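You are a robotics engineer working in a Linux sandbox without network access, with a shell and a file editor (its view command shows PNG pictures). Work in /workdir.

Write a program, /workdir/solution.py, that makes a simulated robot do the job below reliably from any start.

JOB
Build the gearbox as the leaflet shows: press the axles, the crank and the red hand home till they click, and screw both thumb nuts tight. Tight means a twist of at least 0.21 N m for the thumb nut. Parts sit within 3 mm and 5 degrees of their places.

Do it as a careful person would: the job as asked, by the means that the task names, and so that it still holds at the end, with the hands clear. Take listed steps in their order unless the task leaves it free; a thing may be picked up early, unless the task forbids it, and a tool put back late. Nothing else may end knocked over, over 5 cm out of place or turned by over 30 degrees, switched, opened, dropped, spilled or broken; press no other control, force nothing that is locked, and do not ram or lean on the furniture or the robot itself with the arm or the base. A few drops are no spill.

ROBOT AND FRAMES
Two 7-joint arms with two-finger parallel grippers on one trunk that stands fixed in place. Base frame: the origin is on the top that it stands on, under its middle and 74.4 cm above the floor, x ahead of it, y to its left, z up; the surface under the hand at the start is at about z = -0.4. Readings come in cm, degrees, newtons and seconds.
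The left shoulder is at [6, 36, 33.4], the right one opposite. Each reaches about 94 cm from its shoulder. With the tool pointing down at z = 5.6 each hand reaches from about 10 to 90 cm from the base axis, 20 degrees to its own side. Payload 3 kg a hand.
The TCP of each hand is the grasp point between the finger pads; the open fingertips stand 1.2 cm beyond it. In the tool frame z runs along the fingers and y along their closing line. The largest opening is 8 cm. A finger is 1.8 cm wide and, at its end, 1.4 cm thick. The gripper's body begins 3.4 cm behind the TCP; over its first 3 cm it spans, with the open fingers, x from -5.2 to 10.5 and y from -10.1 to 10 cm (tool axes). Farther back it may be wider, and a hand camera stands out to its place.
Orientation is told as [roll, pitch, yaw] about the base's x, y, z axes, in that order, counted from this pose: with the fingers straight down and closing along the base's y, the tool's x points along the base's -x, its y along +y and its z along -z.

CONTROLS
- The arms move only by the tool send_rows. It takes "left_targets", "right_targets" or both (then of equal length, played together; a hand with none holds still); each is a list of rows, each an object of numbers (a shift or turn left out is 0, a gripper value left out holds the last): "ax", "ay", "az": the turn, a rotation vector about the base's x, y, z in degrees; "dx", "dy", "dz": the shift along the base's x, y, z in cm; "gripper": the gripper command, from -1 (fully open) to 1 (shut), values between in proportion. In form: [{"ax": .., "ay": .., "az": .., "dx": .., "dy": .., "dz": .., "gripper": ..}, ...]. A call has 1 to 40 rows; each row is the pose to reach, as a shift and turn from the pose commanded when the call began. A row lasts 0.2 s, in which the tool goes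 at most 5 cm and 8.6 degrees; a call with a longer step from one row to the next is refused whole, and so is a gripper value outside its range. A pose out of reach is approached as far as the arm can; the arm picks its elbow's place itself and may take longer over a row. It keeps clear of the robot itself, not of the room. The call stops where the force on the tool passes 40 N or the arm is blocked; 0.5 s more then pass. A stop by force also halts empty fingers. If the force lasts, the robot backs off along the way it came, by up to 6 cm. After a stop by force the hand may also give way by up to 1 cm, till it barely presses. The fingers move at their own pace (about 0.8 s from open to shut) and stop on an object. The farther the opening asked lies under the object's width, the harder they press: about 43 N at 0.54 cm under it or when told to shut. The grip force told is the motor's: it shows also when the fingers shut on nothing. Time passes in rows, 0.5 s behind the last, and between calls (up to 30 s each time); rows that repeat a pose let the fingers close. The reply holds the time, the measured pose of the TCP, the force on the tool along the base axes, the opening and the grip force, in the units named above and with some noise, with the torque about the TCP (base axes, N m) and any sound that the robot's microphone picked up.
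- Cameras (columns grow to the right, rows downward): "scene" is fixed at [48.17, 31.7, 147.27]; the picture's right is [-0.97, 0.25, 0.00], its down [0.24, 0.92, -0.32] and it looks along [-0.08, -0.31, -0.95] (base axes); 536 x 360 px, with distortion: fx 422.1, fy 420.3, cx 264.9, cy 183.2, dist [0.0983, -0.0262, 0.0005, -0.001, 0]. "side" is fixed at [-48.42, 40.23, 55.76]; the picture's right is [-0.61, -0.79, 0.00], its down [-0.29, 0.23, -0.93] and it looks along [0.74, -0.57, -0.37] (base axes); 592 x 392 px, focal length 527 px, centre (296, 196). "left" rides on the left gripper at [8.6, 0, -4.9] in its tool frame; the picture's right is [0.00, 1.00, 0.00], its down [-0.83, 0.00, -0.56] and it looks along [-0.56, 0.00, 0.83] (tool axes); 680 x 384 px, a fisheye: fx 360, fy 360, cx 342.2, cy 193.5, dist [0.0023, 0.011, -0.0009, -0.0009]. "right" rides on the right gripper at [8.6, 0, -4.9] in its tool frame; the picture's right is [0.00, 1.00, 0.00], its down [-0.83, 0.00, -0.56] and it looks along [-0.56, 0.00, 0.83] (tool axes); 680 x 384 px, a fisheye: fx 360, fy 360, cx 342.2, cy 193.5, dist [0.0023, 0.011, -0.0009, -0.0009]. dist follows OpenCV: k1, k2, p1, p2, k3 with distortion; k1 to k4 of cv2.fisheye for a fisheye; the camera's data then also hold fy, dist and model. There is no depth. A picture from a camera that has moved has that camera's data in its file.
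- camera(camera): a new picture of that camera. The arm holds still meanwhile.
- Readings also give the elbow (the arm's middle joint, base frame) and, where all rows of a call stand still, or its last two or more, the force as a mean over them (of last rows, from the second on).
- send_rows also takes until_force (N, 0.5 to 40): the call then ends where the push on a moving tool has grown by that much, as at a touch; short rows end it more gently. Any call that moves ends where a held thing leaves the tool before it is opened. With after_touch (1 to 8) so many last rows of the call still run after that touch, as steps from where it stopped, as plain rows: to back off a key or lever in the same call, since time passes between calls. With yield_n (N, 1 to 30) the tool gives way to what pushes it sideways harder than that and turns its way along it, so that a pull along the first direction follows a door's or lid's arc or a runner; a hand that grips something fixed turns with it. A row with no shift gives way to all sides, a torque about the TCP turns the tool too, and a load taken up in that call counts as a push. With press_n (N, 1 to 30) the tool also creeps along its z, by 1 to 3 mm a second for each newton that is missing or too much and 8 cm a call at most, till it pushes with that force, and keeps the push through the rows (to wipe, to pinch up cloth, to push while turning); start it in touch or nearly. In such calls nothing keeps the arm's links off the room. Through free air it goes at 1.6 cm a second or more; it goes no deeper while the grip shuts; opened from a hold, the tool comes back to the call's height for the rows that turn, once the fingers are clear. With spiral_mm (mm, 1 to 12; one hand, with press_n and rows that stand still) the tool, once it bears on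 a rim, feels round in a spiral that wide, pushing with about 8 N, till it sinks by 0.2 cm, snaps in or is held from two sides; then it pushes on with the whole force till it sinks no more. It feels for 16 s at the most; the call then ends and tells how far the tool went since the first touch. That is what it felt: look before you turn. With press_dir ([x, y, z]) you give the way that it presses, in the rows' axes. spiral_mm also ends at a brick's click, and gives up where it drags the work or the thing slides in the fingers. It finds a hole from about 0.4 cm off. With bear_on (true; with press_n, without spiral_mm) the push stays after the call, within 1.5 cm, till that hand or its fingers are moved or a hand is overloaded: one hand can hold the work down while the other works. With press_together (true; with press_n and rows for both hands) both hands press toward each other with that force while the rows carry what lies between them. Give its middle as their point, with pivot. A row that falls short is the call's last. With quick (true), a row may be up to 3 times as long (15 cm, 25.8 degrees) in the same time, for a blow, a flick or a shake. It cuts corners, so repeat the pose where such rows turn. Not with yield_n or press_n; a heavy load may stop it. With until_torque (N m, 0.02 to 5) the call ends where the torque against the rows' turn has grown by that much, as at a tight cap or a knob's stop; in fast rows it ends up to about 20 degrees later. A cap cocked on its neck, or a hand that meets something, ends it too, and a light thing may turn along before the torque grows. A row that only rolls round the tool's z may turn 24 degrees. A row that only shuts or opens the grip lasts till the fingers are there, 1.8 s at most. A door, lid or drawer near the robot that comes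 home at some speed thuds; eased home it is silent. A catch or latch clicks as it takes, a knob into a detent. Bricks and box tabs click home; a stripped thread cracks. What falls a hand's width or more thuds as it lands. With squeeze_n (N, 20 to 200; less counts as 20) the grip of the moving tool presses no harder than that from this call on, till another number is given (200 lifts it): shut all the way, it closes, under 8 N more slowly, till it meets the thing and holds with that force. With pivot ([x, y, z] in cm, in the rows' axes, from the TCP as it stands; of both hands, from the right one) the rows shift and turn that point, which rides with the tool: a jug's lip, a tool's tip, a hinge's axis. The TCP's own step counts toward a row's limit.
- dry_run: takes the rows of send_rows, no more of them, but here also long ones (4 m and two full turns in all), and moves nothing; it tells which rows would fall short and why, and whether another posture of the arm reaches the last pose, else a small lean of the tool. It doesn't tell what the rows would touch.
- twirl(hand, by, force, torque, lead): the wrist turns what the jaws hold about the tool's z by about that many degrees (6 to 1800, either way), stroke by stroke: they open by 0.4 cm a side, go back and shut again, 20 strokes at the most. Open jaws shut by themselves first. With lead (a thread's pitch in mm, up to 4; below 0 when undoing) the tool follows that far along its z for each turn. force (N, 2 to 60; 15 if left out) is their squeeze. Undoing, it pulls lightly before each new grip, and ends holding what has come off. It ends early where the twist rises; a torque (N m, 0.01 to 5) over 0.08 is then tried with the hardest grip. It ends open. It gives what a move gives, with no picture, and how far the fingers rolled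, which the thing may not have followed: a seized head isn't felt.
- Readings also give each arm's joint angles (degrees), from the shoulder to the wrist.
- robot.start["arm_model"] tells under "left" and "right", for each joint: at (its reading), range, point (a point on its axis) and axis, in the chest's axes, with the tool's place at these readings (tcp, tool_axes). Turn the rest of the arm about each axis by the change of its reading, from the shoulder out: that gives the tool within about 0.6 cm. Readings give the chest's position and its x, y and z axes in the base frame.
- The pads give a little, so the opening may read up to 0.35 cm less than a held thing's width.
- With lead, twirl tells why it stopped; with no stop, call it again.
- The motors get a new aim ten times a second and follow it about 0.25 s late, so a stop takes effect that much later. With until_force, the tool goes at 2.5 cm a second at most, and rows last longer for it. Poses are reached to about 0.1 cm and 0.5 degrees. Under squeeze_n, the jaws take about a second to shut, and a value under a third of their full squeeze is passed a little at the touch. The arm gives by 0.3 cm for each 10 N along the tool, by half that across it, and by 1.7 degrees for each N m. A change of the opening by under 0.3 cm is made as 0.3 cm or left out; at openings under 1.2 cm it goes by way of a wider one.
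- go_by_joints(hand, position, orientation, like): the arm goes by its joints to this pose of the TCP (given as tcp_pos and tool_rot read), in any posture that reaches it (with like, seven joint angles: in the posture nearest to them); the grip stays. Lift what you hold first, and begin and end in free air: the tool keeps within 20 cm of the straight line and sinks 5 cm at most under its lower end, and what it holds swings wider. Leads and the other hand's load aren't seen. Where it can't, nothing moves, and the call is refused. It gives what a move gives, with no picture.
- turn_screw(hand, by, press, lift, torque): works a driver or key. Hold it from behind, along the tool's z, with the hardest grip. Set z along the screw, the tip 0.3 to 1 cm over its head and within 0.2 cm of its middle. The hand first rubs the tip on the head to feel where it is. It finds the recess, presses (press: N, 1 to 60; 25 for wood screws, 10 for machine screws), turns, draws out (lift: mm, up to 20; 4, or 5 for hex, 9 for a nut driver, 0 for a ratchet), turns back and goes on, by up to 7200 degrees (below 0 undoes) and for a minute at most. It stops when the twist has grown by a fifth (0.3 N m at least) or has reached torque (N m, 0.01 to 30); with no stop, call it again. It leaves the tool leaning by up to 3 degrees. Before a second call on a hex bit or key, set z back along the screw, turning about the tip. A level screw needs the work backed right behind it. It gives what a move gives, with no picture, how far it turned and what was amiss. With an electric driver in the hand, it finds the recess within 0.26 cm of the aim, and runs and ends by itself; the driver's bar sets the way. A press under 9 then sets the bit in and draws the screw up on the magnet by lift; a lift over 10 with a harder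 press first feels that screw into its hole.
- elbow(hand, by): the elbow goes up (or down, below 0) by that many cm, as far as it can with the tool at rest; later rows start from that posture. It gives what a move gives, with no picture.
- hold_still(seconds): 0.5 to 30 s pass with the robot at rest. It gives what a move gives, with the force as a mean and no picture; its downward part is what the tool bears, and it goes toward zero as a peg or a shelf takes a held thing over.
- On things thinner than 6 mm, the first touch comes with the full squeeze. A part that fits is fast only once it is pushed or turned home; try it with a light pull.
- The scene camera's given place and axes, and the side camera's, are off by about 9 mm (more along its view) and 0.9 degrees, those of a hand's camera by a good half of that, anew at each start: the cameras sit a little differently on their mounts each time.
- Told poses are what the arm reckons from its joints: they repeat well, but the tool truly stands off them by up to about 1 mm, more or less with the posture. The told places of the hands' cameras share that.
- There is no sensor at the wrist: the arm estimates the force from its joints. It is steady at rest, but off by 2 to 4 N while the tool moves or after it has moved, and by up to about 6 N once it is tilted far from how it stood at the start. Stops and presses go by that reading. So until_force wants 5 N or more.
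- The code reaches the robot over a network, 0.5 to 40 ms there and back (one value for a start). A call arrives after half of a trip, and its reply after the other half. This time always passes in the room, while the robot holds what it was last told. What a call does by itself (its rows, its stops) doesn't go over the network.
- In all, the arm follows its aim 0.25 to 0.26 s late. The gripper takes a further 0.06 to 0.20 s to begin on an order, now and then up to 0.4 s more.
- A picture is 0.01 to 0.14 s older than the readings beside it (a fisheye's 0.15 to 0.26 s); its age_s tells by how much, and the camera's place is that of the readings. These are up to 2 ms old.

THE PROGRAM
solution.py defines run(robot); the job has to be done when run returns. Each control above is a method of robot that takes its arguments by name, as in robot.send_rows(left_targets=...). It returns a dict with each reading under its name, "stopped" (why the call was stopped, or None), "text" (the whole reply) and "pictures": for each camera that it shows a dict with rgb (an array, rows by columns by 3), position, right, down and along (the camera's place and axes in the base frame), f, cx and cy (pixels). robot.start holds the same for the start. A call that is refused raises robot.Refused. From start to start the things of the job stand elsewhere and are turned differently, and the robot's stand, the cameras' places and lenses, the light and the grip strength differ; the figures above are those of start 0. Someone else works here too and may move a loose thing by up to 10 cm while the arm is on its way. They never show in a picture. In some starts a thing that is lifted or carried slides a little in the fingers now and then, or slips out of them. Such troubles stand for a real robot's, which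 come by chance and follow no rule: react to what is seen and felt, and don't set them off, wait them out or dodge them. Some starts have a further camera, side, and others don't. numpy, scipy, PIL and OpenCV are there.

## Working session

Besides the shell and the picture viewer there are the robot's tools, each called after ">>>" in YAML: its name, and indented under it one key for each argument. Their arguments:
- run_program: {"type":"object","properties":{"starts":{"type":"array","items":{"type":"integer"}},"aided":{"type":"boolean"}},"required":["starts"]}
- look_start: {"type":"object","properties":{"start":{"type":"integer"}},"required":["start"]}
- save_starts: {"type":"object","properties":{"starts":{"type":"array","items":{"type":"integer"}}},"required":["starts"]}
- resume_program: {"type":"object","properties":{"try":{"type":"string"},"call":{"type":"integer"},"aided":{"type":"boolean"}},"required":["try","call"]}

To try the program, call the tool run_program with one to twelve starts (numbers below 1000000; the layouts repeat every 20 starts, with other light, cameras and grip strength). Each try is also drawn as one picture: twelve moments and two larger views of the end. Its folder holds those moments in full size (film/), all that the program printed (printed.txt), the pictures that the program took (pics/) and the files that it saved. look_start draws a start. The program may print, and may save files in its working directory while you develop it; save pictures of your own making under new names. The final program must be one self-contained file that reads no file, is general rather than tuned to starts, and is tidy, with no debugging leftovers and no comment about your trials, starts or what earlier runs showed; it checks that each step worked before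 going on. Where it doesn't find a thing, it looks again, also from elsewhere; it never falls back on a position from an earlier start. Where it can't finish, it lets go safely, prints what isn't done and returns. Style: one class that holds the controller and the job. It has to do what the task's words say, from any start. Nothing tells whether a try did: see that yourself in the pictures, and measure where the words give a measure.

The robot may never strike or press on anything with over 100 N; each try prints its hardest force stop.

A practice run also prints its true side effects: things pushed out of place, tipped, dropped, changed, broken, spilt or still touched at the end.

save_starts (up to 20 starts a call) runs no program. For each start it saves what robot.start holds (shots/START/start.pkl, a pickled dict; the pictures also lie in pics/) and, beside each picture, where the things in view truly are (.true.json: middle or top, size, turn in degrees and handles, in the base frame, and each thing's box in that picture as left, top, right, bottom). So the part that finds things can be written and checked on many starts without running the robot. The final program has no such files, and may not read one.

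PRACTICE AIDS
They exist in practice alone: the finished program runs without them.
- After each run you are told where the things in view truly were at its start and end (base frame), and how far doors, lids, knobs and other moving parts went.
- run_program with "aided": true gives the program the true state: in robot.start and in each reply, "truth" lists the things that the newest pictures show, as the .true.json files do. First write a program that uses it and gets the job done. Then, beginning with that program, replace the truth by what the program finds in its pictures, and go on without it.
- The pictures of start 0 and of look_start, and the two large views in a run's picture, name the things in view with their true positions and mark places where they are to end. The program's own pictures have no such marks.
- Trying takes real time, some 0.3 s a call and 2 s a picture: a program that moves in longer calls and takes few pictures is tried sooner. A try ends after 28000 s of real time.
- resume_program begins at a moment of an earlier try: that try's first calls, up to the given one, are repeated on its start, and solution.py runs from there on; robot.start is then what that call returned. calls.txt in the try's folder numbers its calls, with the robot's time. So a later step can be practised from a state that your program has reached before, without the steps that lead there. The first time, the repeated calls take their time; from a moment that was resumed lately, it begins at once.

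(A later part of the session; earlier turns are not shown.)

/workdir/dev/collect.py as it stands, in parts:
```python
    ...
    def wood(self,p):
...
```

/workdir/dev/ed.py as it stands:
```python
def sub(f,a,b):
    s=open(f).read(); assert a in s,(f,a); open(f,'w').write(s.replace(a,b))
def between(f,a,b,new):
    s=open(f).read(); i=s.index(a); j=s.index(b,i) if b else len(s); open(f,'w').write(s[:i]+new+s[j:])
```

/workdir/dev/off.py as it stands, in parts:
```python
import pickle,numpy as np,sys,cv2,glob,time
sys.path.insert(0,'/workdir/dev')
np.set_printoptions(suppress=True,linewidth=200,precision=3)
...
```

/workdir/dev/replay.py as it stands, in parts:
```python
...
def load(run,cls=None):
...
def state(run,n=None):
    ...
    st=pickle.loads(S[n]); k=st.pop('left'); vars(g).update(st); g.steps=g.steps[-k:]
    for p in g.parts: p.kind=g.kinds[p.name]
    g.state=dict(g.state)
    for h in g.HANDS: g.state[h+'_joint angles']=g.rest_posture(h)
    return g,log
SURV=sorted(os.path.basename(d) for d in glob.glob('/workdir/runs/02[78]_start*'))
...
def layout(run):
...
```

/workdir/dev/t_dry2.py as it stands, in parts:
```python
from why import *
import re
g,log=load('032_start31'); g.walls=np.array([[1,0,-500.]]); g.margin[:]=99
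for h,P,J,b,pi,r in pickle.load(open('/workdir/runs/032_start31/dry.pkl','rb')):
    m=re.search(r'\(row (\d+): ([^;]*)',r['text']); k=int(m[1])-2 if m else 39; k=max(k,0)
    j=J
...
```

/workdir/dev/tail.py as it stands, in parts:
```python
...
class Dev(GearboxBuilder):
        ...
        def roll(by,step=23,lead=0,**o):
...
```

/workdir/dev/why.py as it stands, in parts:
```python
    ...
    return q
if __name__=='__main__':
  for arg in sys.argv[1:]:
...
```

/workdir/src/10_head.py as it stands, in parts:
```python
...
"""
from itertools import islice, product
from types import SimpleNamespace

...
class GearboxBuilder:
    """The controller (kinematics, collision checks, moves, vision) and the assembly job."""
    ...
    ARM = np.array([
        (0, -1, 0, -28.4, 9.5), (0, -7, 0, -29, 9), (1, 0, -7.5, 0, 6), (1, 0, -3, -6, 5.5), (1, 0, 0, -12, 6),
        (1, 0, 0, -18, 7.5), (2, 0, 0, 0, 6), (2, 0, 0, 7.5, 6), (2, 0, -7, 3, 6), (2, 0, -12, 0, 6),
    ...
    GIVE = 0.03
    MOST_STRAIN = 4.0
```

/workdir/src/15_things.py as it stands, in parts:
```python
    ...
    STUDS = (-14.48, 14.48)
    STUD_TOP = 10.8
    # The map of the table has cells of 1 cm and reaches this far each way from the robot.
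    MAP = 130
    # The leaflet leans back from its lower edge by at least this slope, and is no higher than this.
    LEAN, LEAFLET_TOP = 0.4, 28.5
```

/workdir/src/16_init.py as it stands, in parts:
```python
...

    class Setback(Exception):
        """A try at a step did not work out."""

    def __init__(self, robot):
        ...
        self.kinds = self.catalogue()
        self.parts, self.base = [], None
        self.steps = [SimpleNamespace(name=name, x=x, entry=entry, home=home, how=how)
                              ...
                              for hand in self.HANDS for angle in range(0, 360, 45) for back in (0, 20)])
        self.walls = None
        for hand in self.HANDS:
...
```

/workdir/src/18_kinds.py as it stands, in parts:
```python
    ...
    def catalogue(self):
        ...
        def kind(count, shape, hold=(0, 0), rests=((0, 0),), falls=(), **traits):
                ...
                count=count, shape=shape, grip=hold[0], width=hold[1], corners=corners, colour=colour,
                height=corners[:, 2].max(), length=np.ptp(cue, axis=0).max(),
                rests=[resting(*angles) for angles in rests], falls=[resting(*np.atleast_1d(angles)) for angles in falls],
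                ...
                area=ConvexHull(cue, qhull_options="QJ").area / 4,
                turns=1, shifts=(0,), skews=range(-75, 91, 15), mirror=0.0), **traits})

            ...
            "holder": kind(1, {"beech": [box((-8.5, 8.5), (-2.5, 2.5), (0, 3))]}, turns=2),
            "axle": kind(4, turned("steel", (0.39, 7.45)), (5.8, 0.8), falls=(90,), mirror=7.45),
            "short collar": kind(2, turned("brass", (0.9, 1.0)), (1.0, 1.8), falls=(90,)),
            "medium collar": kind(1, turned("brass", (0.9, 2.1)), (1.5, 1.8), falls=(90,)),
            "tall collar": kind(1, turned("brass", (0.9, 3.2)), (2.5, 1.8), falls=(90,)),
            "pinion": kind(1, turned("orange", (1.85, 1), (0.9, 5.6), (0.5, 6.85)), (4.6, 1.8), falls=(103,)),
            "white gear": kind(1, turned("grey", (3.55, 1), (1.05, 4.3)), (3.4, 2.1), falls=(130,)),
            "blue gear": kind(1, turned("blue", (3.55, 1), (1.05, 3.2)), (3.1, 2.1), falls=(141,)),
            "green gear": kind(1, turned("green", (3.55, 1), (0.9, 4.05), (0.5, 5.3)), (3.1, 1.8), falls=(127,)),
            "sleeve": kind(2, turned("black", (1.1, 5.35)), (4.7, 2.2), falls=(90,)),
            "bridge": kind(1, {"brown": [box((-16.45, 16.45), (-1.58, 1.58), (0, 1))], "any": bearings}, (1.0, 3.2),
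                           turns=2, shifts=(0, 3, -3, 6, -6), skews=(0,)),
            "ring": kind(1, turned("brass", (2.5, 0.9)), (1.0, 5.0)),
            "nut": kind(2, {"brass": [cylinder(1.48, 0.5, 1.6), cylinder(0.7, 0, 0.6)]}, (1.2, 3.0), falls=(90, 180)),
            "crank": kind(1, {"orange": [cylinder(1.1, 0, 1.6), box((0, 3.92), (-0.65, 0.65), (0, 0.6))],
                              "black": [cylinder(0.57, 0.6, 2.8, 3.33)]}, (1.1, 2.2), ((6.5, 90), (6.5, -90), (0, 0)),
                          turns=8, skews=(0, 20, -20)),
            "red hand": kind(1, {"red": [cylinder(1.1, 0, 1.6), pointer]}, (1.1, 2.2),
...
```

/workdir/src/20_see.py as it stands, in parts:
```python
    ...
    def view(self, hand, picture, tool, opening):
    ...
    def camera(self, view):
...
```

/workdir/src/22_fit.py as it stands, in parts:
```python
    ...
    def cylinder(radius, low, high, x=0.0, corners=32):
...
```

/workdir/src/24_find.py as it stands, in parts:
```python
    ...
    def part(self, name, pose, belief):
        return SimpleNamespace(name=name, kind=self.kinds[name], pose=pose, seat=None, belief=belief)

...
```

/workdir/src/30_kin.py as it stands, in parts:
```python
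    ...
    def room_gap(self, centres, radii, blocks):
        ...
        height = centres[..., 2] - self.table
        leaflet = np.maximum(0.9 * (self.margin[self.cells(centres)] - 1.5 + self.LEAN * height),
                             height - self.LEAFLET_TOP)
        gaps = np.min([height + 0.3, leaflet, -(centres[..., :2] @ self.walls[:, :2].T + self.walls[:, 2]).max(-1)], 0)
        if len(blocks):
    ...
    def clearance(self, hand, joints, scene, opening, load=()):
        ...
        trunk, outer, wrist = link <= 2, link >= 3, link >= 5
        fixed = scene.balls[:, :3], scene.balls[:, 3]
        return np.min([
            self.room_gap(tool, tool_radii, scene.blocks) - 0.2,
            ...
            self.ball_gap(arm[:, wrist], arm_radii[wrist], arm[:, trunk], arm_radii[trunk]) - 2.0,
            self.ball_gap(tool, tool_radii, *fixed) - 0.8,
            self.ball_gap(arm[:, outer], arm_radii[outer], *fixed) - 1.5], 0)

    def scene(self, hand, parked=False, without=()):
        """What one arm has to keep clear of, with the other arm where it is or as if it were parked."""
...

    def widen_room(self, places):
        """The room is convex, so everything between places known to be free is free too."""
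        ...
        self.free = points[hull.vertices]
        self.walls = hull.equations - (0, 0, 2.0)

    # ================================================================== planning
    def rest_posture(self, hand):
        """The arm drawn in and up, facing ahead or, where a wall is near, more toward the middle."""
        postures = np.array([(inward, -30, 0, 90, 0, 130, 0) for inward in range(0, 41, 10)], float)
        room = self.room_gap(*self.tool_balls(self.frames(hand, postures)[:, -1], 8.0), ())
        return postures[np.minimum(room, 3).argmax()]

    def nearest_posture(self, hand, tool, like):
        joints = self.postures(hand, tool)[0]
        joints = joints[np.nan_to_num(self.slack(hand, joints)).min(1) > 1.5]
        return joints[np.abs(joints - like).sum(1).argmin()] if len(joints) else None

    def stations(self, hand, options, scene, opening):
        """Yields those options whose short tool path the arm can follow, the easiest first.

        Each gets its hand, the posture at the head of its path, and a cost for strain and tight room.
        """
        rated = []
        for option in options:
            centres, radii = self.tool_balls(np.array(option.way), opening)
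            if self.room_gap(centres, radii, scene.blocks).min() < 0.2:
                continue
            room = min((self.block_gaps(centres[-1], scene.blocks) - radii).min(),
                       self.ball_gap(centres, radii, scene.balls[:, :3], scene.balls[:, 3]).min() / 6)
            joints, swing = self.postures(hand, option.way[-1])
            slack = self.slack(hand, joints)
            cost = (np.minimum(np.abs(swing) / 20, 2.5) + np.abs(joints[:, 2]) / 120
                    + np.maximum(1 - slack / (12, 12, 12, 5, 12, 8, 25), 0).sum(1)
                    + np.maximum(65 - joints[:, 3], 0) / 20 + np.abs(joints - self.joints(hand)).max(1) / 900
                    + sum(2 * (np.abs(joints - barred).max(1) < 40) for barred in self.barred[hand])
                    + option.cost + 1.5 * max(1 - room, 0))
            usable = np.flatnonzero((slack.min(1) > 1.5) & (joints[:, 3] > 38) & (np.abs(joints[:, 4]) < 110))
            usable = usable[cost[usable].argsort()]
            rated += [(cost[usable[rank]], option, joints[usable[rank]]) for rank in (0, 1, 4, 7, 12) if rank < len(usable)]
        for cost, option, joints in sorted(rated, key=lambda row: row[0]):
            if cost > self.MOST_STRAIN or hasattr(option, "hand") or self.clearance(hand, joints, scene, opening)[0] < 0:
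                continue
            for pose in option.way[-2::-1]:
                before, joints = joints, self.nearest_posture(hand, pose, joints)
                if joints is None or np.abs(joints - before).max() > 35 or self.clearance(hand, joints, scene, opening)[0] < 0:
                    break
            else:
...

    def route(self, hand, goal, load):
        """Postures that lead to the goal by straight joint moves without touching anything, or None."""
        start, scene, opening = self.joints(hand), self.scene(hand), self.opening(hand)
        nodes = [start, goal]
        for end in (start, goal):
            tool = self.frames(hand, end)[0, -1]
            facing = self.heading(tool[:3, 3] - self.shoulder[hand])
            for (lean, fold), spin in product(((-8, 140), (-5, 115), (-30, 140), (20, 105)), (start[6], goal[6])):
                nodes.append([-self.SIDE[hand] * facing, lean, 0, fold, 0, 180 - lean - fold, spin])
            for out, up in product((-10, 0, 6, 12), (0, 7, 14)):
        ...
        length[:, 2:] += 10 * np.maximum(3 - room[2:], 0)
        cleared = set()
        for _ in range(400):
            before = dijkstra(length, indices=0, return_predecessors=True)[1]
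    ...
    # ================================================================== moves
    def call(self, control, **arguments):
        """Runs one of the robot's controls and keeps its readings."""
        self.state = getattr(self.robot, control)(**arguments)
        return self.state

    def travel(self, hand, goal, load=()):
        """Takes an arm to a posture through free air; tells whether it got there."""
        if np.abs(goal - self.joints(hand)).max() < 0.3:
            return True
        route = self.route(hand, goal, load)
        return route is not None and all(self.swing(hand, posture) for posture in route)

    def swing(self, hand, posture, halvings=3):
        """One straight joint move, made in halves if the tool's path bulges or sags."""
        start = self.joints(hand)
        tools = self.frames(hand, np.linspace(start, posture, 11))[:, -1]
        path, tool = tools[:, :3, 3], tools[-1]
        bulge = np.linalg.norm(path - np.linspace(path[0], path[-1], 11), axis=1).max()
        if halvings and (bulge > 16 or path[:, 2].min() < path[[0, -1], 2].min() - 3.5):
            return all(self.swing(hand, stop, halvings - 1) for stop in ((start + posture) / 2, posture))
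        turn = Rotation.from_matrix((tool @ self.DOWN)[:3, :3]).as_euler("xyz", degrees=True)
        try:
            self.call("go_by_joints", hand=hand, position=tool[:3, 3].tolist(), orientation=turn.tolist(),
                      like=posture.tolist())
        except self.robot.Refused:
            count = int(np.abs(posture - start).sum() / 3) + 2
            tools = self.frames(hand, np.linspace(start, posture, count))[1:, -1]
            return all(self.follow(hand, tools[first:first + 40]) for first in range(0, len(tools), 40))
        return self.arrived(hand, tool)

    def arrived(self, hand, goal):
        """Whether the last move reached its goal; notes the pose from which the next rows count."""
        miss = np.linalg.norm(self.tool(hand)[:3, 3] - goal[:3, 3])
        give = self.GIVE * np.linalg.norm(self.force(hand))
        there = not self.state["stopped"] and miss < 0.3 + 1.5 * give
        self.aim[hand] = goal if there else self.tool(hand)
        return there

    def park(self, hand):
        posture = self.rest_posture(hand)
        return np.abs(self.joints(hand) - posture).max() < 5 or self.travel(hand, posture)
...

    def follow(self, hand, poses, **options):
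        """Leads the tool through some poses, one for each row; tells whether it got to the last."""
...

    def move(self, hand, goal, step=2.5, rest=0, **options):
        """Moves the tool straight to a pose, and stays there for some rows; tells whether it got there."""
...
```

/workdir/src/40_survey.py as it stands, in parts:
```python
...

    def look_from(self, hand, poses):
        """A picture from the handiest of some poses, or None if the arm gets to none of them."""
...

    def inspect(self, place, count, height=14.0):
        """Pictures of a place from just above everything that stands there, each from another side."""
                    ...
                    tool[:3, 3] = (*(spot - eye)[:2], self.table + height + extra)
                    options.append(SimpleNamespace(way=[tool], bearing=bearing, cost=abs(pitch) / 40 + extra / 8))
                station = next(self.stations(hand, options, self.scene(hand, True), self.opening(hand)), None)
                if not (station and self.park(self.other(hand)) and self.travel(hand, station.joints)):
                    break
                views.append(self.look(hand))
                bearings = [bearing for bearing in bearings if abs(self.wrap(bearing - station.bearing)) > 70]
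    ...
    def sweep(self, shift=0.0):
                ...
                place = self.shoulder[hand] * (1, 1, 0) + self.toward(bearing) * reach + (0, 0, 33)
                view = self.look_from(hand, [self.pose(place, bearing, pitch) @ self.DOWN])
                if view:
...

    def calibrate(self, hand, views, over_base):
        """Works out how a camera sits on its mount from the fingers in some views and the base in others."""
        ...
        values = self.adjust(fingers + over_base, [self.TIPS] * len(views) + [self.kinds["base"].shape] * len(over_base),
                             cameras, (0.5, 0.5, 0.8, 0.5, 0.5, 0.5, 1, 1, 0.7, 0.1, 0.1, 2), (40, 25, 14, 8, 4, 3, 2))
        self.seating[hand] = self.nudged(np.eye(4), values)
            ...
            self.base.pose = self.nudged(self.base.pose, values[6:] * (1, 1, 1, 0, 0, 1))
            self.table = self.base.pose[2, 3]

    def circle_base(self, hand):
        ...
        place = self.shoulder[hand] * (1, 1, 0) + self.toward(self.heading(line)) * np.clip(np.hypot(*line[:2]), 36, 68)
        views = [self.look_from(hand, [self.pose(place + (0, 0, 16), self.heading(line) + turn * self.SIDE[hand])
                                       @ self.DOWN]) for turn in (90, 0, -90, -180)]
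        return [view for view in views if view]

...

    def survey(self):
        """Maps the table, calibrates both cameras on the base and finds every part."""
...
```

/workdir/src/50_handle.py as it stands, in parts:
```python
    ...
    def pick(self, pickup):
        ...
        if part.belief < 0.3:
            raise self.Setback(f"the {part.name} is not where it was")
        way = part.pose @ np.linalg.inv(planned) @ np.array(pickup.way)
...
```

View /workdir/v/a.png

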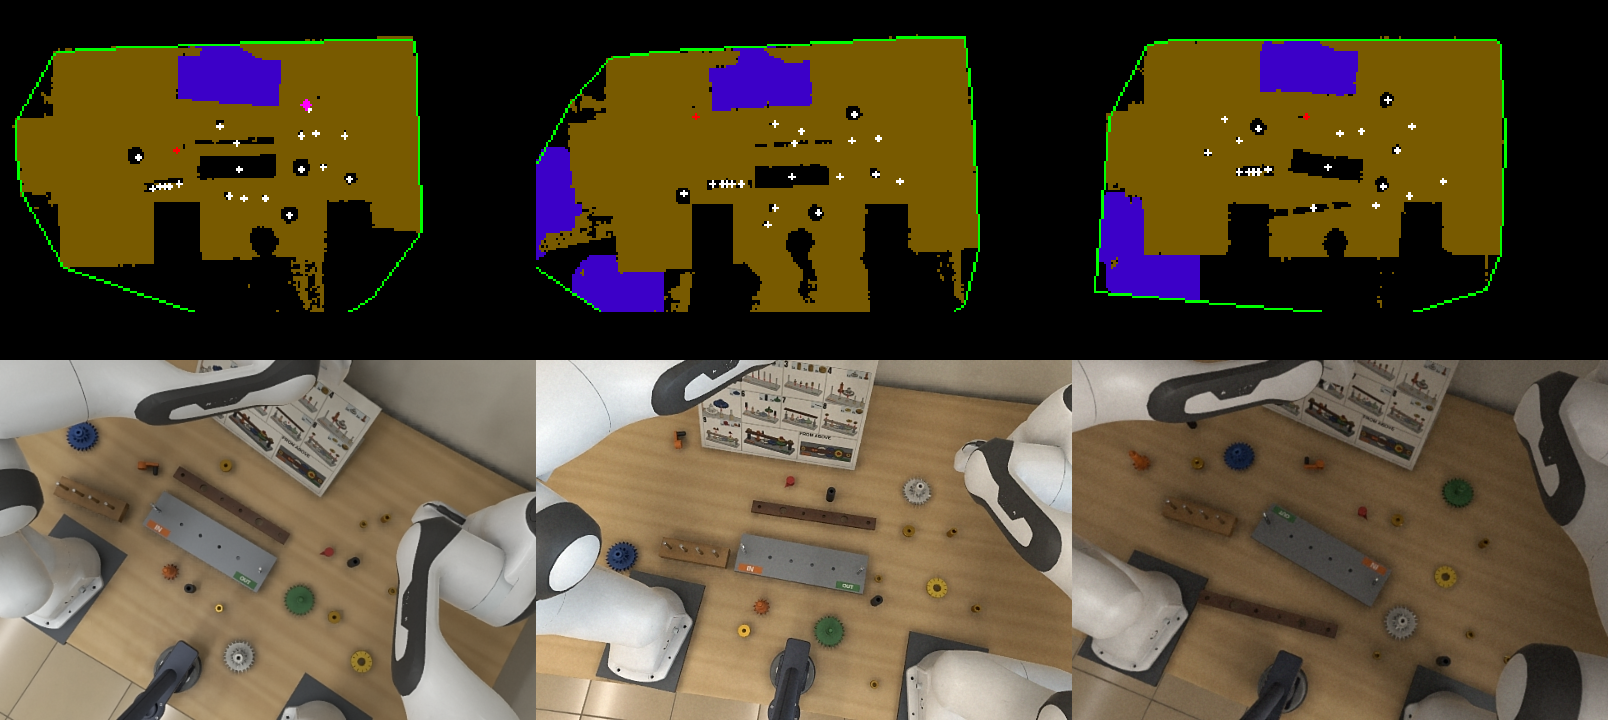

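```bash
cd /workdir && cp -r src /tmp/src_old && python3 - <<'E'
import sys; sys.path.insert(0,'dev')
from ed import *
f='src/10_head.py'
sub(f,'from itertools import islice, product\n','import re\nfrom heapq import merge\nfrom itertools import islice, product\n')
sub(f,'(0, -1, 0, -28.4, 9.5)','(0, -1, 0, -28.4, 8.9)')
sub(f,'    MOST_STRAIN = 4.0\n','    MOST_STRAIN = 4.0\n    # Leans of the tool about the fingers\' closing line; at those over zero the camera is on the upper side.\n    TILTS = (0, 20, -20, 32, -32, 41, -41, 50, 57)\n')
f='src/16_init.py'
sub(f,'self.parts, self.base = [], None','self.parts, self.base, self.load = [], None, None')
sub(f,'self.walls = None','self.walls = self.backward = None')
sub(f,'''    class Setback(Exception):
        """A try at a step did not work out."""
''','''    class Setback(Exception):
        """A try did not work out: what went wrong, and the things that have to be looked for."""
''')
f='src/30_kin.py'
sub(f,'''        leaflet = np.maximum(0.9 * (self.margin[self.cells(centres)] - 1.5 + self.LEAN * height),
                             height - self.LEAFLET_TOP)
''','''        feet = centres[..., :2] - self.LEAN * height[..., None] * self.backward
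        leaflet = np.maximum(0.93 * self.margin[self.cells(feet)] - 0.7 - 0.05 * height, height - self.LEAFLET_TOP)
''')
sub(f,'''        fixed = scene.balls[:, :3], scene.balls[:, 3]
''','''        other, mast = ((balls[:, :3], balls[:, 3]) for balls in (scene.balls, self.MAST))
''')
sub(f,'''            self.ball_gap(tool, tool_radii, *fixed) - 0.8,
            self.ball_gap(arm[:, outer], arm_radii[outer], *fixed) - 1.5], 0)
''','''            self.ball_gap(tool, tool_radii, *other) - 2.8,
            self.ball_gap(arm[:, outer], arm_radii[outer], *other) - 3.5,
            self.ball_gap(tool, tool_radii, *mast) + 0.3,
            self.ball_gap(arm[:, outer], arm_radii[outer], *mast) - 1.0], 0)
''')
between(f,'    def scene(self','    def widen_room','''    def scene(self, hand, blocks=None):
        """What an arm has to keep clear of: the things and the other arm, or some blocks and that arm parked."""
        other = self.other(hand)
        if blocks is None:
            return SimpleNamespace(balls=self.robot_balls(other, self.joints(other)), blocks=self.blocks())
        return SimpleNamespace(balls=self.robot_balls(other, self.rest_posture(other)), blocks=blocks)

''')
sub(f,'''        self.walls = hull.equations - (0, 0, 2.0)
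''','''        self.walls = hull.equations - (0, 0, 2.0)
        lengths = np.linalg.norm(points[hull.simplices[:, 0]] - points[hull.simplices[:, 1]], axis=1)
        self.backward = self.walls[(lengths * (self.walls[:, 0] > 0.7)).argmax(), :2]
''')
between(f,'    def rest_posture','    def route(','''    def rest_posture(self, hand):
        """The arm drawn in and up, and turned as far away from the other as the walls allow."""
        postures = np.array([(inward, -30, 0, 90, 0, 130, 0) for inward in range(-40, 41, 10)], float)
        room = self.room_gap(*self.tool_balls(self.frames(hand, postures)[:, -1], 8.0), ())
        return postures[np.minimum(room, 3).argmax()]

    def usable(self, hand, joints):
        """Which postures keep away from the joints' ends, from a stretched elbow and from a flipped wrist."""
        return (self.slack(hand, joints).min(1) > 1.5) & (joints[:, 3] > 38) & (np.abs(joints[:, 4]) < 110)

    def nearest_posture(self, hand, tool, like):
        joints = self.postures(hand, tool)[0]
        joints = joints[self.usable(hand, joints)]
        return joints[np.abs(joints - like).sum(1).argmin()] if len(joints) else None

    def trace(self, hand, joints, tools, scene, opening):
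        """The postures in which an arm follows some tool poses, as far as it can."""
        postures = [joints]
        for tool in tools:
            joints = self.nearest_posture(hand, tool, joints)
            if (joints is None or np.abs(joints - postures[-1]).max() > 35
                    or self.clearance(hand, joints, scene, opening)[0] < 0):
                break
            postures.append(joints)
        return postures[1:]

    def stations(self, hand, options, blocks=None):
        """Yields those options whose short way the tool can follow, the easiest first.

        Each gets its hand, the posture at the head of its way, and a cost for strain and tight room.
        """
        rated, scene, done = [], self.scene(hand, blocks), set()
        fixed = np.vstack([scene.balls + (0, 0, 0, 3), self.MAST])
        for option in options:
            centres, radii = self.tool_balls(np.array(option.way), option.opening)
            if self.room_gap(centres, radii, scene.blocks).min() < 0.2:
                continue
            room = min((self.block_gaps(centres[-1], scene.blocks) - radii).min(),
                       self.ball_gap(centres, radii, fixed[:, :3], fixed[:, 3]).min() / 6)
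            joints, swing = self.postures(hand, option.way[-1])
            strain = (np.minimum(np.abs(swing) / 20, 2.5) + np.abs(joints[:, 2]) / 120
                      + np.maximum(1 - self.slack(hand, joints) / (12, 12, 12, 5, 12, 8, 25), 0).sum(1)
                      + np.maximum(65 - joints[:, 3], 0) / 20 + 1.5 * np.clip(1 - room, 0, 1)
                      + sum(1.5 * (np.abs(joints - barred).max(1) < 30) for barred in self.barred[hand]))
            cost = option.cost + strain + np.abs(joints - self.joints(hand)).max(1) / 900
            order = np.flatnonzero(self.usable(hand, joints) & (strain < self.MOST_STRAIN))
            order = order[cost[order].argsort()]
            rated += [(cost[order[rank]], option, joints[order[rank]]) for rank in (0, 1, 4, 7, 12) if rank < len(order)]
        for cost, option, joints in sorted(rated, key=lambda row: row[0]):
            postures = [] if id(option) in done else self.trace(hand, joints, option.way[::-1], scene, option.opening)
            if len(postures) == len(option.way):
                done.add(id(option))
                yield SimpleNamespace(**{**vars(option), "hand": hand, "joints": postures[-1], "cost": cost})

''')
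sub(f,'def route(self, hand, goal, load):','def route(self, hand, goal):')
sub(f,'''        nodes = [start, goal]
''','''        load = self.load.balls if self.carries(hand) else ()
        nodes = [start, goal]
''')
sub(f,'''            for (lean, fold), spin in product(((-8, 140), (-5, 115), (-30, 140), (20, 105)), (start[6], goal[6])):
''','''            for (lean, fold), spin in product(((-8, 140), (-5, 115), (-30, 140), (20, 105), (3, 143), (12, 128)),
                                              (start[6], goal[6])):
''')
sub(f,'''        cleared = set()
''','''        if len(load):
            length += 3 * np.maximum(self.frames(hand, nodes)[:, -1, 2, 3] - 18, 0)
        cleared = set()
''')
between(f,'    def call(self','    def arrived','''    def call(self, control, **arguments):
        """Runs one of the robot's controls, keeps its readings and watches the part that a hand carries."""
        self.state = getattr(self.robot, control)(**arguments)
        if self.load:
            hand, part = self.load.hand, self.load.part
            if abs(self.opening(hand) - self.load.width) > 0.4:
                self.aim[hand], self.load.width = self.tool(hand), self.opening(hand)
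                self.load = self.load if self.squeezes(hand) else None
                raise self.Setback(f"the {part.name} slipped", part)
            if self.squeezes(hand):
                part.pose = self.tool(hand) @ self.load.held

    def squeezes(self, hand):
        return self.opening(hand) > 0.3 and self.state[f"{hand}_finger_force"] > 5

    def carries(self, hand):
        return bool(self.load) and self.load.hand == hand

    def go_to(self, stations):
        """Takes an arm to the first of some stations that it gets to, with the other arm out of the way."""
        for station in islice(stations, 4):
            hand = station.hand
            if not self.carries(hand) and abs(self.opening(hand) - station.opening) > 0.15:
                self.grip(hand, station.opening)
            self.park(self.other(hand))
            if self.travel(hand, station.joints):
                return station
            self.barred[hand].append(station.joints)
        raise self.Setback("the arm did not get there")

    def travel(self, hand, goal):
        """Takes an arm to a posture through free air; tells whether it got there."""
        if np.abs(goal - self.joints(hand)).max() < 0.3:
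            return True
        route = self.route(hand, goal)
        for posture in () if route is None else route:
            before = self.joints(hand)
            if not self.swing(hand, posture):
                self.swing(hand, before)
                return False
        return route is not None

    def swing(self, hand, posture, halvings=3):
        """One straight joint move, made in halves if the tool's path bulges or sags, or is long under a load."""
        start = self.joints(hand)
        tools = self.frames(hand, np.linspace(start, posture, 11))[:, -1]
        path, tool = tools[:, :3, 3], tools[-1]
        bulge = np.linalg.norm(path - np.linspace(path[0], path[-1], 11), axis=1).max()
        if halvings and (bulge > 16 or path[:, 2].min() < path[[0, -1], 2].min() - 3.5
                         or self.carries(hand) and self.apart(path[0], path[-1]) > 25):
            return all(self.swing(hand, stop, halvings - 1) for stop in ((start + posture) / 2, posture))
        turn = Rotation.from_matrix((tool @ self.DOWN)[:3, :3]).as_euler("xyz", degrees=True)
        try:
            self.call("go_by_joints", hand=hand, position=tool[:3, 3].tolist(), orientation=turn.tolist(),
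                      like=posture.tolist())
        except self.robot.Refused:
            count = int(np.abs(posture - start).sum() / 3) + 2
            tools = self.frames(hand, np.linspace(start, posture, count))[1:, -1]
            return all(self.follow(hand, tools[first:first + 40]) for first in range(0, len(tools), 40))
        return self.arrived(hand, tool)

''')
between(f,'    def follow(self','    def move(self','''    def rows(self, hand, poses):
        ways = (self.difference(pose, self.aim[hand]).tolist() for pose in poses)
        return {f"{hand}_targets": [dict(zip(("dx", "dy", "dz", "ax", "ay", "az"), way)) for way in ways]}

    def follow(self, hand, poses, **options):
        """Leads the tool through some poses, one for each row; tells whether it got to the last."""
        self.call("send_rows", **self.rows(hand, poses), **options)
        return self.arrived(hand, poses[-1])

''')
between(f,'    def move(self',None,'''    def move(self, hand, goal, pace=2.5, **options):
        """Moves the tool straight to a pose, so far in each row; tells whether it got there."""
        way = self.difference(goal, self.aim[hand])
        count = int(np.clip(np.ceil(max(np.linalg.norm(way[:3]) / pace, np.linalg.norm(way[3:]) / 8)), 1, 40))
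        return self.follow(hand, [self.nudged(self.aim[hand], way * (row + 1) / count) for row in range(count)], **options)

    def above(self, hand, pose):
        return self.tool(hand)[2, 3] - pose[2, 3]

    def lower(self, hand, goal, pace, force=7):
        """Goes down to a pose, unless a touch stops the tool twice at one height; returns how far over it that is."""
        last = np.inf
        for _ in range(8):
            if self.move(hand, goal, pace, until_force=force) or self.above(hand, goal) > last - 0.1:
                break
            last = self.above(hand, goal)
            self.move(hand, self.raised(goal, last + 0.25))
        return self.above(hand, goal)

    def grip(self, hand, opening, **options):
        self.call("send_rows", **{f"{hand}_targets": [{"gripper": float(np.clip(1 - opening / 4, -1, 1))}]}, **options)
''')
f='src/40_survey.py'
between(f,'    def look_from','    def inspect','''    def look_from(self, hand, pose):
        """A picture from a pose, or None if the arm does not get there."""
        station = next(self.stations(hand, [SimpleNamespace(way=[pose], opening=self.opening(hand), cost=0)]), None)
        return self.look(hand) if station and self.travel(hand, station.joints) else None

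''')
sub(f,'''                    options.append(SimpleNamespace(way=[tool], bearing=bearing, cost=abs(pitch) / 40 + extra / 8))
                station = next(self.stations(hand, options, self.scene(hand, True), self.opening(hand)), None)
                if not (station and self.park(self.other(hand)) and self.travel(hand, station.joints)):
                    break
''','''                    options.append(SimpleNamespace(way=[tool], opening=8, bearing=bearing, cost=abs(pitch) / 40 + extra / 8))
                try:
                    station = self.go_to(self.stations(hand, options, self.blocks()))
                except self.Setback:
                    break
''')
sub(f,'self.look_from(hand, [self.pose(place, bearing, pitch) @ self.DOWN])','self.look_from(hand, self.pose(place, bearing, pitch) @ self.DOWN)')
sub(f,'''        views = [self.look_from(hand, [self.pose(place + (0, 0, 16), self.heading(line) + turn * self.SIDE[hand])
                                       @ self.DOWN]) for turn in (90, 0, -90, -180)]
''','''        views = [self.look_from(hand, self.pose(place + (0, 0, 16), self.heading(line) + turn * self.SIDE[hand])
                                @ self.DOWN) for turn in (90, 0, -90, -180)]
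''')
sub(f,'def calibrate(self, hand, views, over_base):','def calibrate(self, hand, views, over_base, rise=0.7):')
sub(f,'(0.5, 0.5, 0.8, 0.5, 0.5, 0.5, 1, 1, 0.7, 0.1, 0.1, 2)','(0.5, 0.5, 0.8, 0.5, 0.5, 0.5, 1, 1, rise, 0.1, 0.1, 2)')
sub(f,'''            self.table = self.base.pose[2, 3]
''','')
between(f,'    def survey(self',None,'''    def search(self, views, names, fallen):
        """Looks for the things of some kinds in some views and then all over the table; returns the kinds still short."""
        for shift in (18, -18):
            if not self.identify(views, names, fallen):
                return []
            views = self.sweep(shift)
            if self.base:
                views += self.inspect(self.apply(self.base.pose, (shift / 2, 0, self.PLATE)), 3, 18)
            fallen = fallen or shift < 0
        return self.identify(views, names, fallen)

    def survey(self):
        """Maps the table, calibrates both cameras on the base and finds the parts."""
        for hand in self.HANDS:
            self.chart(self.look(hand))
        for hand in self.HANDS:
            self.park(hand)
            self.chart(self.look(hand))
        views = self.sweep()
        own = {hand: [view for view in views if view.hand == hand] for hand in self.HANDS}
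        for hand in self.HANDS:
            self.calibrate(hand, own[hand], [])
        if self.search(views, ["base"], False):
            raise self.Setback("the base was not found")
        self.base, close = self.parts[0], {}
        for hand in self.HANDS[::-1]:
            close[hand] = self.circle_base(hand)
            self.calibrate(hand, own[hand][:4], close[hand])
        self.table = self.base.pose[2, 3]
        self.table += self.feel(0, self.PLATE)
        for hand in self.HANDS:
            self.base.pose[2, 3] = self.table
            self.calibrate(hand, own[hand][:4], close[hand], 0.02)
        self.search(views, [name for name in self.kinds if name not in ("base", "axle")], False)
        for holder, slot in product(self.loose("holder"), self.SLOTS):
            self.parts.append(self.part("axle", holder.pose @ self.pose((slot, 0, 0.6)), holder.belief))

    def loose(self, name):
        return [part for part in self.parts if part.name == name and part.seat is None]

    def locate(self, part, guesses=()):
        """Finds a thing again that has slipped or was moved: at some guessed poses, near by, or anywhere."""
        kind, before = part.kind, part.pose
        views = self.inspect(np.r_[self.middle(part)[:2], self.table + 2], 3, 16)
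        poses = [self.refit(views, kind, pose, (9, 6, 4)) for pose in (before, *guesses) if views]
        part.belief, part.pose = max(((self.belief(views, kind, pose), pose) for pose in poses),
                                     key=lambda trial: trial[0], default=(1, before))
        if part.belief < 0.55:
            self.parts = [other for other in self.parts if other is not part]
            count = len(self.parts)
            self.search(views, [part.name], True)
            if len(self.parts) == count:
                raise self.Setback(f"the {part.name} is lost")
            part.pose, self.parts[count] = self.parts[count].pose, part
        if part.name == "holder":
            part.pose = part.pose @ self.pose(yaw=180 * (part.pose[:3, 0] @ before[:3, 0] < 0))
            for axle in self.loose("axle"):
                if self.in_holder(axle, before):
                    axle.pose = part.pose @ np.linalg.inv(before) @ axle.pose

    @staticmethod
    def in_holder(part, holder):
        return part.pose[2, 2] > 0.99 and (np.abs((np.linalg.inv(holder) @ part.pose)[:3, 3]) < (7, 1, 1)).all()

    def blocks(self, without=None, finished=False):
        """The things on the table as rounded blocks: x, y, yaw, half length, half width, rounding, top.

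        One part may be left out, and the gearbox may be taken as finished.
        """
        left_out = without, self.load and self.load.part
        things = [(part.kind, self.place_of(part)) for part in self.parts if all(part is not other for other in left_out)]
        things += [(self.kinds[step.name], self.base.pose @ self.seat(step)) for step in self.steps if finished]
        rows = []
        for kind, pose in things:
            solids = [solid for solids in kind.shape.values() for solid in solids]
            if kind is self.kinds["base"]:
                solids = kind.shape["grey"] + [self.cylinder(0.4, 0, self.STUD_TOP, x) for x in self.STUDS]
            for solid in solids:
                corners = self.apply(pose, solid)
                centre, size, yaw = cv2.minAreaRect(corners[:, :2].astype(np.float32))
                rounding = min(size) / 2 * (len(solid) > 8 and abs(pose[2, 2]) > 0.9)
                rows.append((*centre, yaw, size[0] / 2 - rounding, size[1] / 2 - rounding, rounding, corners[:, 2].max()))
        return np.reshape(rows, (-1, 7))

    def place_of(self, part):
        return part.pose if part.seat is None else self.base.pose @ part.seat
''')
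f='src/15_things.py'
sub(f,'    STUD_TOP = 10.8\n','    STUD_TOP = 10.8\n    SLOTS = (-6, -2, 2, 6)\n    # The studs\' pitch, and the twist in N m that a nut has to resist: 0.21 and a margin for the reading.\n    PITCH, TIGHT = 0.125, 0.3\n')
f='src/18_kinds.py'
sub(f,'''                turns=1, shifts=(0,), skews=range(-75, 91, 15), mirror=0.0), **traits})''','''                turns=1, shifts=(0,), skews=range(-75, 91, 15), mirror=0.0, ends=1, sway=35, straddle=0.0), **traits})''')
sub(f,'falls=(90,), mirror=7.45)','falls=(90,), mirror=7.45, ends=2, sway=-1)')
sub(f,'(1.0, 1.8), falls=(90,))','(1.0, 1.8), falls=(90,), ends=2)')
sub(f,'(1.5, 1.8), falls=(90,))','(1.5, 1.8), falls=(90,), ends=2, sway=24)')
sub(f,'(2.5, 1.8), falls=(90,))','(2.5, 1.8), falls=(90,), ends=2, sway=16)')
sub(f,'falls=(130,))','falls=(130,), straddle=1.3)')
sub(f,'falls=(141,))','falls=(141,), straddle=1.3)')
sub(f,'falls=(103,))','falls=(103,), sway=24)')
sub(f,'(4.7, 2.2), falls=(90,))','(4.7, 2.2), falls=(90,), ends=2, sway=12, straddle=1.3)')
sub(f,'(1.0, 5.0))','(1.0, 5.0), straddle=2.6)')
sub(f,'(1.2, 3.0), falls=(90, 180))','(1.2, 3.0),\n                        falls=(90, 180), sway=20, straddle=1.3)')
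sub(f,'''(1.1, 2.2), ((6.5, 90), (6.5, -90), (0, 0)),
                          turns=8, skews=(0, 20, -20)),''','''(1.6, 2.2), ((6.5, 90), (6.5, -90), (0, 0)),
                          turns=8, skews=range(-45, 46, 15)),''')
sub(f,'''(1.1, 2.2),
                             falls=((28, 90), (28, -90), (0, 180)), turns=12, skews=(0, 20, -20))}''','''(1.45, 2.2),
                             falls=((28, 90), (28, -90), (0, 180)), turns=12)}''')
E
```

```text
(no output)
```

```bash
cd /workdir && cat > src/50_plan.py <<'E'

    # ================================================================== choosing how to take a part
    def way_to(self, tool, lift=3.0):
        """The way by which the tool comes down to a pose, and leaves it."""
        above = self.raised(tool, lift)
        return [self.shifted(above, -4 * tool[:3, 2]), above, tool]

    def holds(self, part):
        """Ways to close the fingers on a part: its pose, the pads' place in it, their heading, its width, a cost."""
        kind = part.kind
        for pose in (part.pose, part.pose @ self.pose((0, 0, kind.height), roll=180))[:kind.ends]:
            facing = self.heading(pose[:3, 2])
            if kind.ends == 2 and pose[2, 2] < -0.5:
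                continue
            if abs(pose[2, 2]) > 0.995 or part.name == "bridge":
                for shift, skew in product(kind.shifts, kind.skews):
                    yield pose, (shift, 0, kind.grip), self.heading(pose[:3, 0]) + skew, kind.width, abs(shift) / 6
            elif part.name == "crank" or pose[2, 2] < -0.5:
                line = self.toward(facing + 90) @ pose[:3, :3]
                across = kind.corners @ line
                yield pose, line * (across.min() + across.max()) / 2 + (0, 0, 1.45), facing, np.ptp(across), 0
            else:
                yield pose, (0, 0, kind.grip + 0.3), facing, kind.width, 0
            length = kind.corners[np.hypot(*kind.corners[:, :2].T) < 1.5, 2].max()
            for skew in (0, 30, -30) if abs(pose[2, 2]) < 0.2 else ():
                yield pose, (0, 0, length / 2), facing + 90 + skew, length + abs(skew) / 40, abs(skew) / 40

    def grasps(self, part, tilt, play=0.0):
        """The holds of a part as options for the tool, which leans about the fingers' closing line."""
        floor = max(self.apply(part.pose, part.kind.corners)[:, 2].min(), self.table)
        lift = max([3] + [self.table + step.entry + 0.5 - floor for step in self.steps if self.on_pin(part, step)])
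        for (pose, pads, yaw, width, cost), turn in product(self.holds(part), (0, 180)):
            tool = self.pose(self.apply(pose, pads), yaw + turn, tilt) @ self.DOWN
            corner = 0.85 * abs(tool[2, 2]) + 0.9 * abs(tool[2, 0])
            tool[2, 3] = max(tool[2, 3] + (corner - 0.85) * (pose[2, 2] > 0.995), floor + 0.05 + corner)
            tool = self.shifted(tool, -self.PAD * tool[:3, 2])
            yield SimpleNamespace(part=part, pose=pose, held=np.linalg.inv(tool) @ pose, width=width, tilt=tilt,
                                  way=self.way_to(tool, lift), opening=min(width + play, 8), cost=cost + abs(tilt) / 50)

    def pickups(self, hand, part, tilt, blocks):
        """The stations at which a hand can take a part; of a round one that stands, only the best."""
        alike = part.kind.turns == 1 and abs(part.pose[2, 2]) > 0.995
        for play in (1.8, 0.7):
            found = list(islice(self.stations(hand, self.grasps(part, tilt, play), blocks), 1 if alike else None))
            if found:
                break
        return found

    def seat(self, step, turn=0.0):
        return self.pose((step.x, 0, step.home), turn)

    def on_pin(self, part, step):
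        """Whether a part is, at any depth, on the pin or in the hole of a step."""
        pose = np.linalg.inv(self.base.pose) @ part.pose
        return pose[2, 2] > 0.95 and self.apart(pose[:3, 3], (step.x, 0)) < 0.8 and pose[2, 3] < step.entry - 0.1

    def approach(self, step, held, turn):
        """Tool poses for a step: over its hole or pin, at its mouth, and as far down as the hand may follow."""
        home = self.base.pose @ self.seat(step, turn) @ np.linalg.inv(held)
        mouth = self.raised(home, step.entry - step.home)
        return [self.raised(mouth, 3), mouth, self.raised(home, max(self.table + step.entry - 2.9 - home[2, 3], 0))]

    def deliveries(self, hand, step, held, blocks):
        """Yields the stations at which a hand that holds a part so can do a step, the best first."""
        kind = self.kinds[step.name]
        turns = {1: range(0, 360, 15), 2: (0, 180)}.get(kind.turns, (0,)) if self.rightable(held) else ()
        return self.stations(hand, [SimpleNamespace(way=self.approach(step, held, turn), opening=kind.width + 1,
                                                    turn=turn, cost=max(0.6 + held[2, 2], 0)) for turn in turns], blocks)

    @staticmethod
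    def rightable(held):
        """Whether leaning the tool brings a part that is held so upright."""
        return held[2, 2] < -0.05 and abs(held[1, 2]) < 0.2

    def free_spots(self, part, hands, blocks):
        """Yields bare places of the table, some way apart; first the roomy ones near the part and in easy reach."""
        spots = np.array(list(product(range(4, 70, 2), range(-84, 85, 2), [self.table])))
        room = np.min([self.block_gaps(spots, blocks), self.margin[self.cells(spots)] - 6, np.hypot(*spots.T[:2]) - 16,
                       cv2.distanceTransform(self.wood, cv2.DIST_L2, 5)[self.cells(spots)]], 0) - part.kind.width / 2
        strain = np.max([np.abs(np.hypot(*(spots - self.shoulder[hand]).T[:2]) - 52) for hand in hands], 0)
        cost = np.linalg.norm(spots - part.pose[:3, 3], axis=1) - 8 * np.minimum(room, 6) + 5 * np.maximum(strain - 16, 0)
        cost[(room < 2) | (strain > 28)] = np.inf
        while cost.min() < np.inf:
            spot = spots[cost.argmin()]
            cost[np.linalg.norm(spots - spot, axis=1) < 5] = np.inf
            yield spot

    def setdowns(self, pickup, held, taker):
        """Yields stations at which a held part can be put down for a hand to take it anew: upright, or else lying."""
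        part, kind = pickup.part, pickup.part.kind
        blocks, outline = self.blocks(part, True), self.balls(kind)[:, :3]
        pitches = {np.degrees(np.arctan2(held[0, 2], -held[2, 2])).clip(-41, 66), pickup.tilt, -24, 50, 57}
        leans = {pitch: np.degrees(np.arccos((self.pose(pitch=pitch) @ self.DOWN @ held)[2, 2].clip(-1, 1))) for pitch in pitches}
        standing = {pitch: lean / 40 for pitch, lean in leans.items() if lean < kind.sway}
        lying = {pitch: 3 + abs(lean - 90) / 40 for pitch, lean in leans.items()
                 if abs(lean - 90) < 20 and (pitch == pickup.tilt or abs(held[1, 2]) < 0.2)}
        for costs, hand, tilt in (standing, taker.hand, taker.tilt), (lying, taker.hand, -20), (lying, pickup.hand, -20):
            for spot in islice(self.free_spots(part, (pickup.hand, hand), blocks), 40 * bool(costs)):
                options = []
                for pitch, turn in product(costs, range(0, 360, 30)):
                    tool = self.pose(yaw=self.heading(pickup.way[-1][:3, 1]) + turn, pitch=pitch) @ self.DOWN
                    foot = self.apply(tool @ held, kind.corners)[:, 2].min()
                    tool[:3, 3] = (*(spot - (tool @ held)[:3, 3])[:2], self.table + 0.1 - foot)
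                    under = self.apply(tool @ held, outline) * (1, 1, 0)
                    if self.block_gaps(under, blocks).min() > 2 and self.wood[self.cells(under)].all():
                        options.append(SimpleNamespace(way=self.way_to(tool), opening=min(pickup.width + 1.2, 8),
                                                       cost=costs[pitch]))
                for station in islice(self.stations(pickup.hand, options, blocks), 1 + 3 * (kind.turns > 1)):
                    station.pose = station.way[-1] @ held
                    if costs is standing:
                        station.pose = self.pose((*station.pose[:2, 3], self.table), self.heading(station.pose[:3, 0]))
                    onward = self.pickups(hand, self.part(part.name, station.pose, 1), tilt, blocks)
                    if any(self.rightable(each.held) for each in onward):
                        yield station

    def takers(self, step, blocks):
        """For each hand that can do a step with a part taken upright, the easiest lean of its tool."""
        model = self.part(step.name, self.pose((0, 0, self.table)), 1)
        for hand in self.HANDS:
            best = SimpleNamespace(cost=np.inf)
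            for tilt in self.TILTS:
                for grasp in islice(self.grasps(model, tilt), 1 if model.kind.turns == 1 else None):
                    for delivery in islice(self.deliveries(hand, step, grasp.held, blocks), int(grasp.cost < best.cost)):
                        if grasp.cost + 1.5 * delivery.cost < best.cost:
                            best = SimpleNamespace(hand=hand, tilt=tilt, cost=grasp.cost + 1.5 * delivery.cost)
            if best.cost < np.inf:
                yield best

    def plan(self, step, parts):
        """The best pickup of one of some parts for a step, and the taker for whom to put it down first, if any."""
        least, best, pickups = np.inf, None, []
        for part in parts:
            blocks = self.blocks(part)
            for tilt, hand in product(self.TILTS + (-10, -24) * bool(part.pose[2, 2] < 0.95), self.HANDS):
                for pickup in self.pickups(hand, part, tilt, blocks) if abs(tilt) / 50 + 0.2 < least else ():
                    pickups.append(pickup)
                    for delivery in islice(self.deliveries(hand, step, pickup.held, blocks), 1):
                        cost = pickup.cost + 1.5 * delivery.cost + 4 * (pickup.pose[2, 2] < 0.995 and part.kind.sway > 0)
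                        if cost < least and pickup.width == part.kind.width:
                            least, best = cost, (pickup, None)
        takers = list(self.takers(step, self.blocks(parts[0]))) if least > 1.5 else []
        for pickup, taker in sorted(product(pickups, takers), key=lambda pair: (
                not self.rightable(pair[0].held), pair[0].cost + pair[1].cost)):
            cost = 1.2 + pickup.cost + taker.cost
            if cost + 0.3 + 3 * (not self.rightable(pickup.held)) < least:
                for setdown in islice(self.setdowns(pickup, pickup.held, taker), 1):
                    if cost + setdown.cost < least:
                        least, best = cost + setdown.cost, (pickup, taker)
        if not best:
            raise self.Setback(f"no hand gets at the {step.name}", parts[0])
        return best
E
git mv 2>/dev/null; rm src/50_handle.py; cat > src/60_handle.py <<'E'

    # ================================================================== taking and putting down
    def balls(self, kind):
        """Balls over a part, in its own frame."""
        corners = kind.corners
        points = np.vstack([corners[::max(len(corners) // 24, 1)], *(corners[:8] * (part, 1, 1) for part in (1, 0.6, 0.2))])
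        return np.c_[points, np.full(len(points), 0.6)]

    def pick(self, pickup):
        """Looks at a part from close by, takes it and lifts it."""
        hand, part, kind = pickup.hand, pickup.part, pickup.part.kind
        self.go_to([pickup])
        view = self.look(hand)
        pose = self.refit([view], kind, part.pose, (24, 14, 8, 5, 4))
        agreement = self.agreement(view, self.shape(kind, pose), pose)
        if agreement is None:
            pose = part.pose
        elif agreement < 0.3:
            raise self.Setback(f"the {part.name} is not where it was", part)
        correction = pose @ np.linalg.inv(part.pose)
        pickup.way, part.pose = correction @ np.array(pickup.way), correction @ pickup.pose
        if self.move(hand, pickup.way[1]) and self.lower(hand, pickup.way[2], 0.5, 10) < 0.35:
            self.grip(hand, 0, squeeze_n=200)
        if not self.squeezes(hand) or abs(self.opening(hand) - pickup.width) > (0.4 if part.pose[2, 2] > 0.995 else 1):
            self.release(hand, pickup.opening, pickup.way)
            raise self.Setback(f"the fingers missed the {part.name}", part)
        held, balls = np.linalg.inv(self.tool(hand)) @ part.pose, self.balls(kind)
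        held[1, 3] = pickup.held[1, 3]
        balls[:, :3] = self.apply(held, balls[:, :3])
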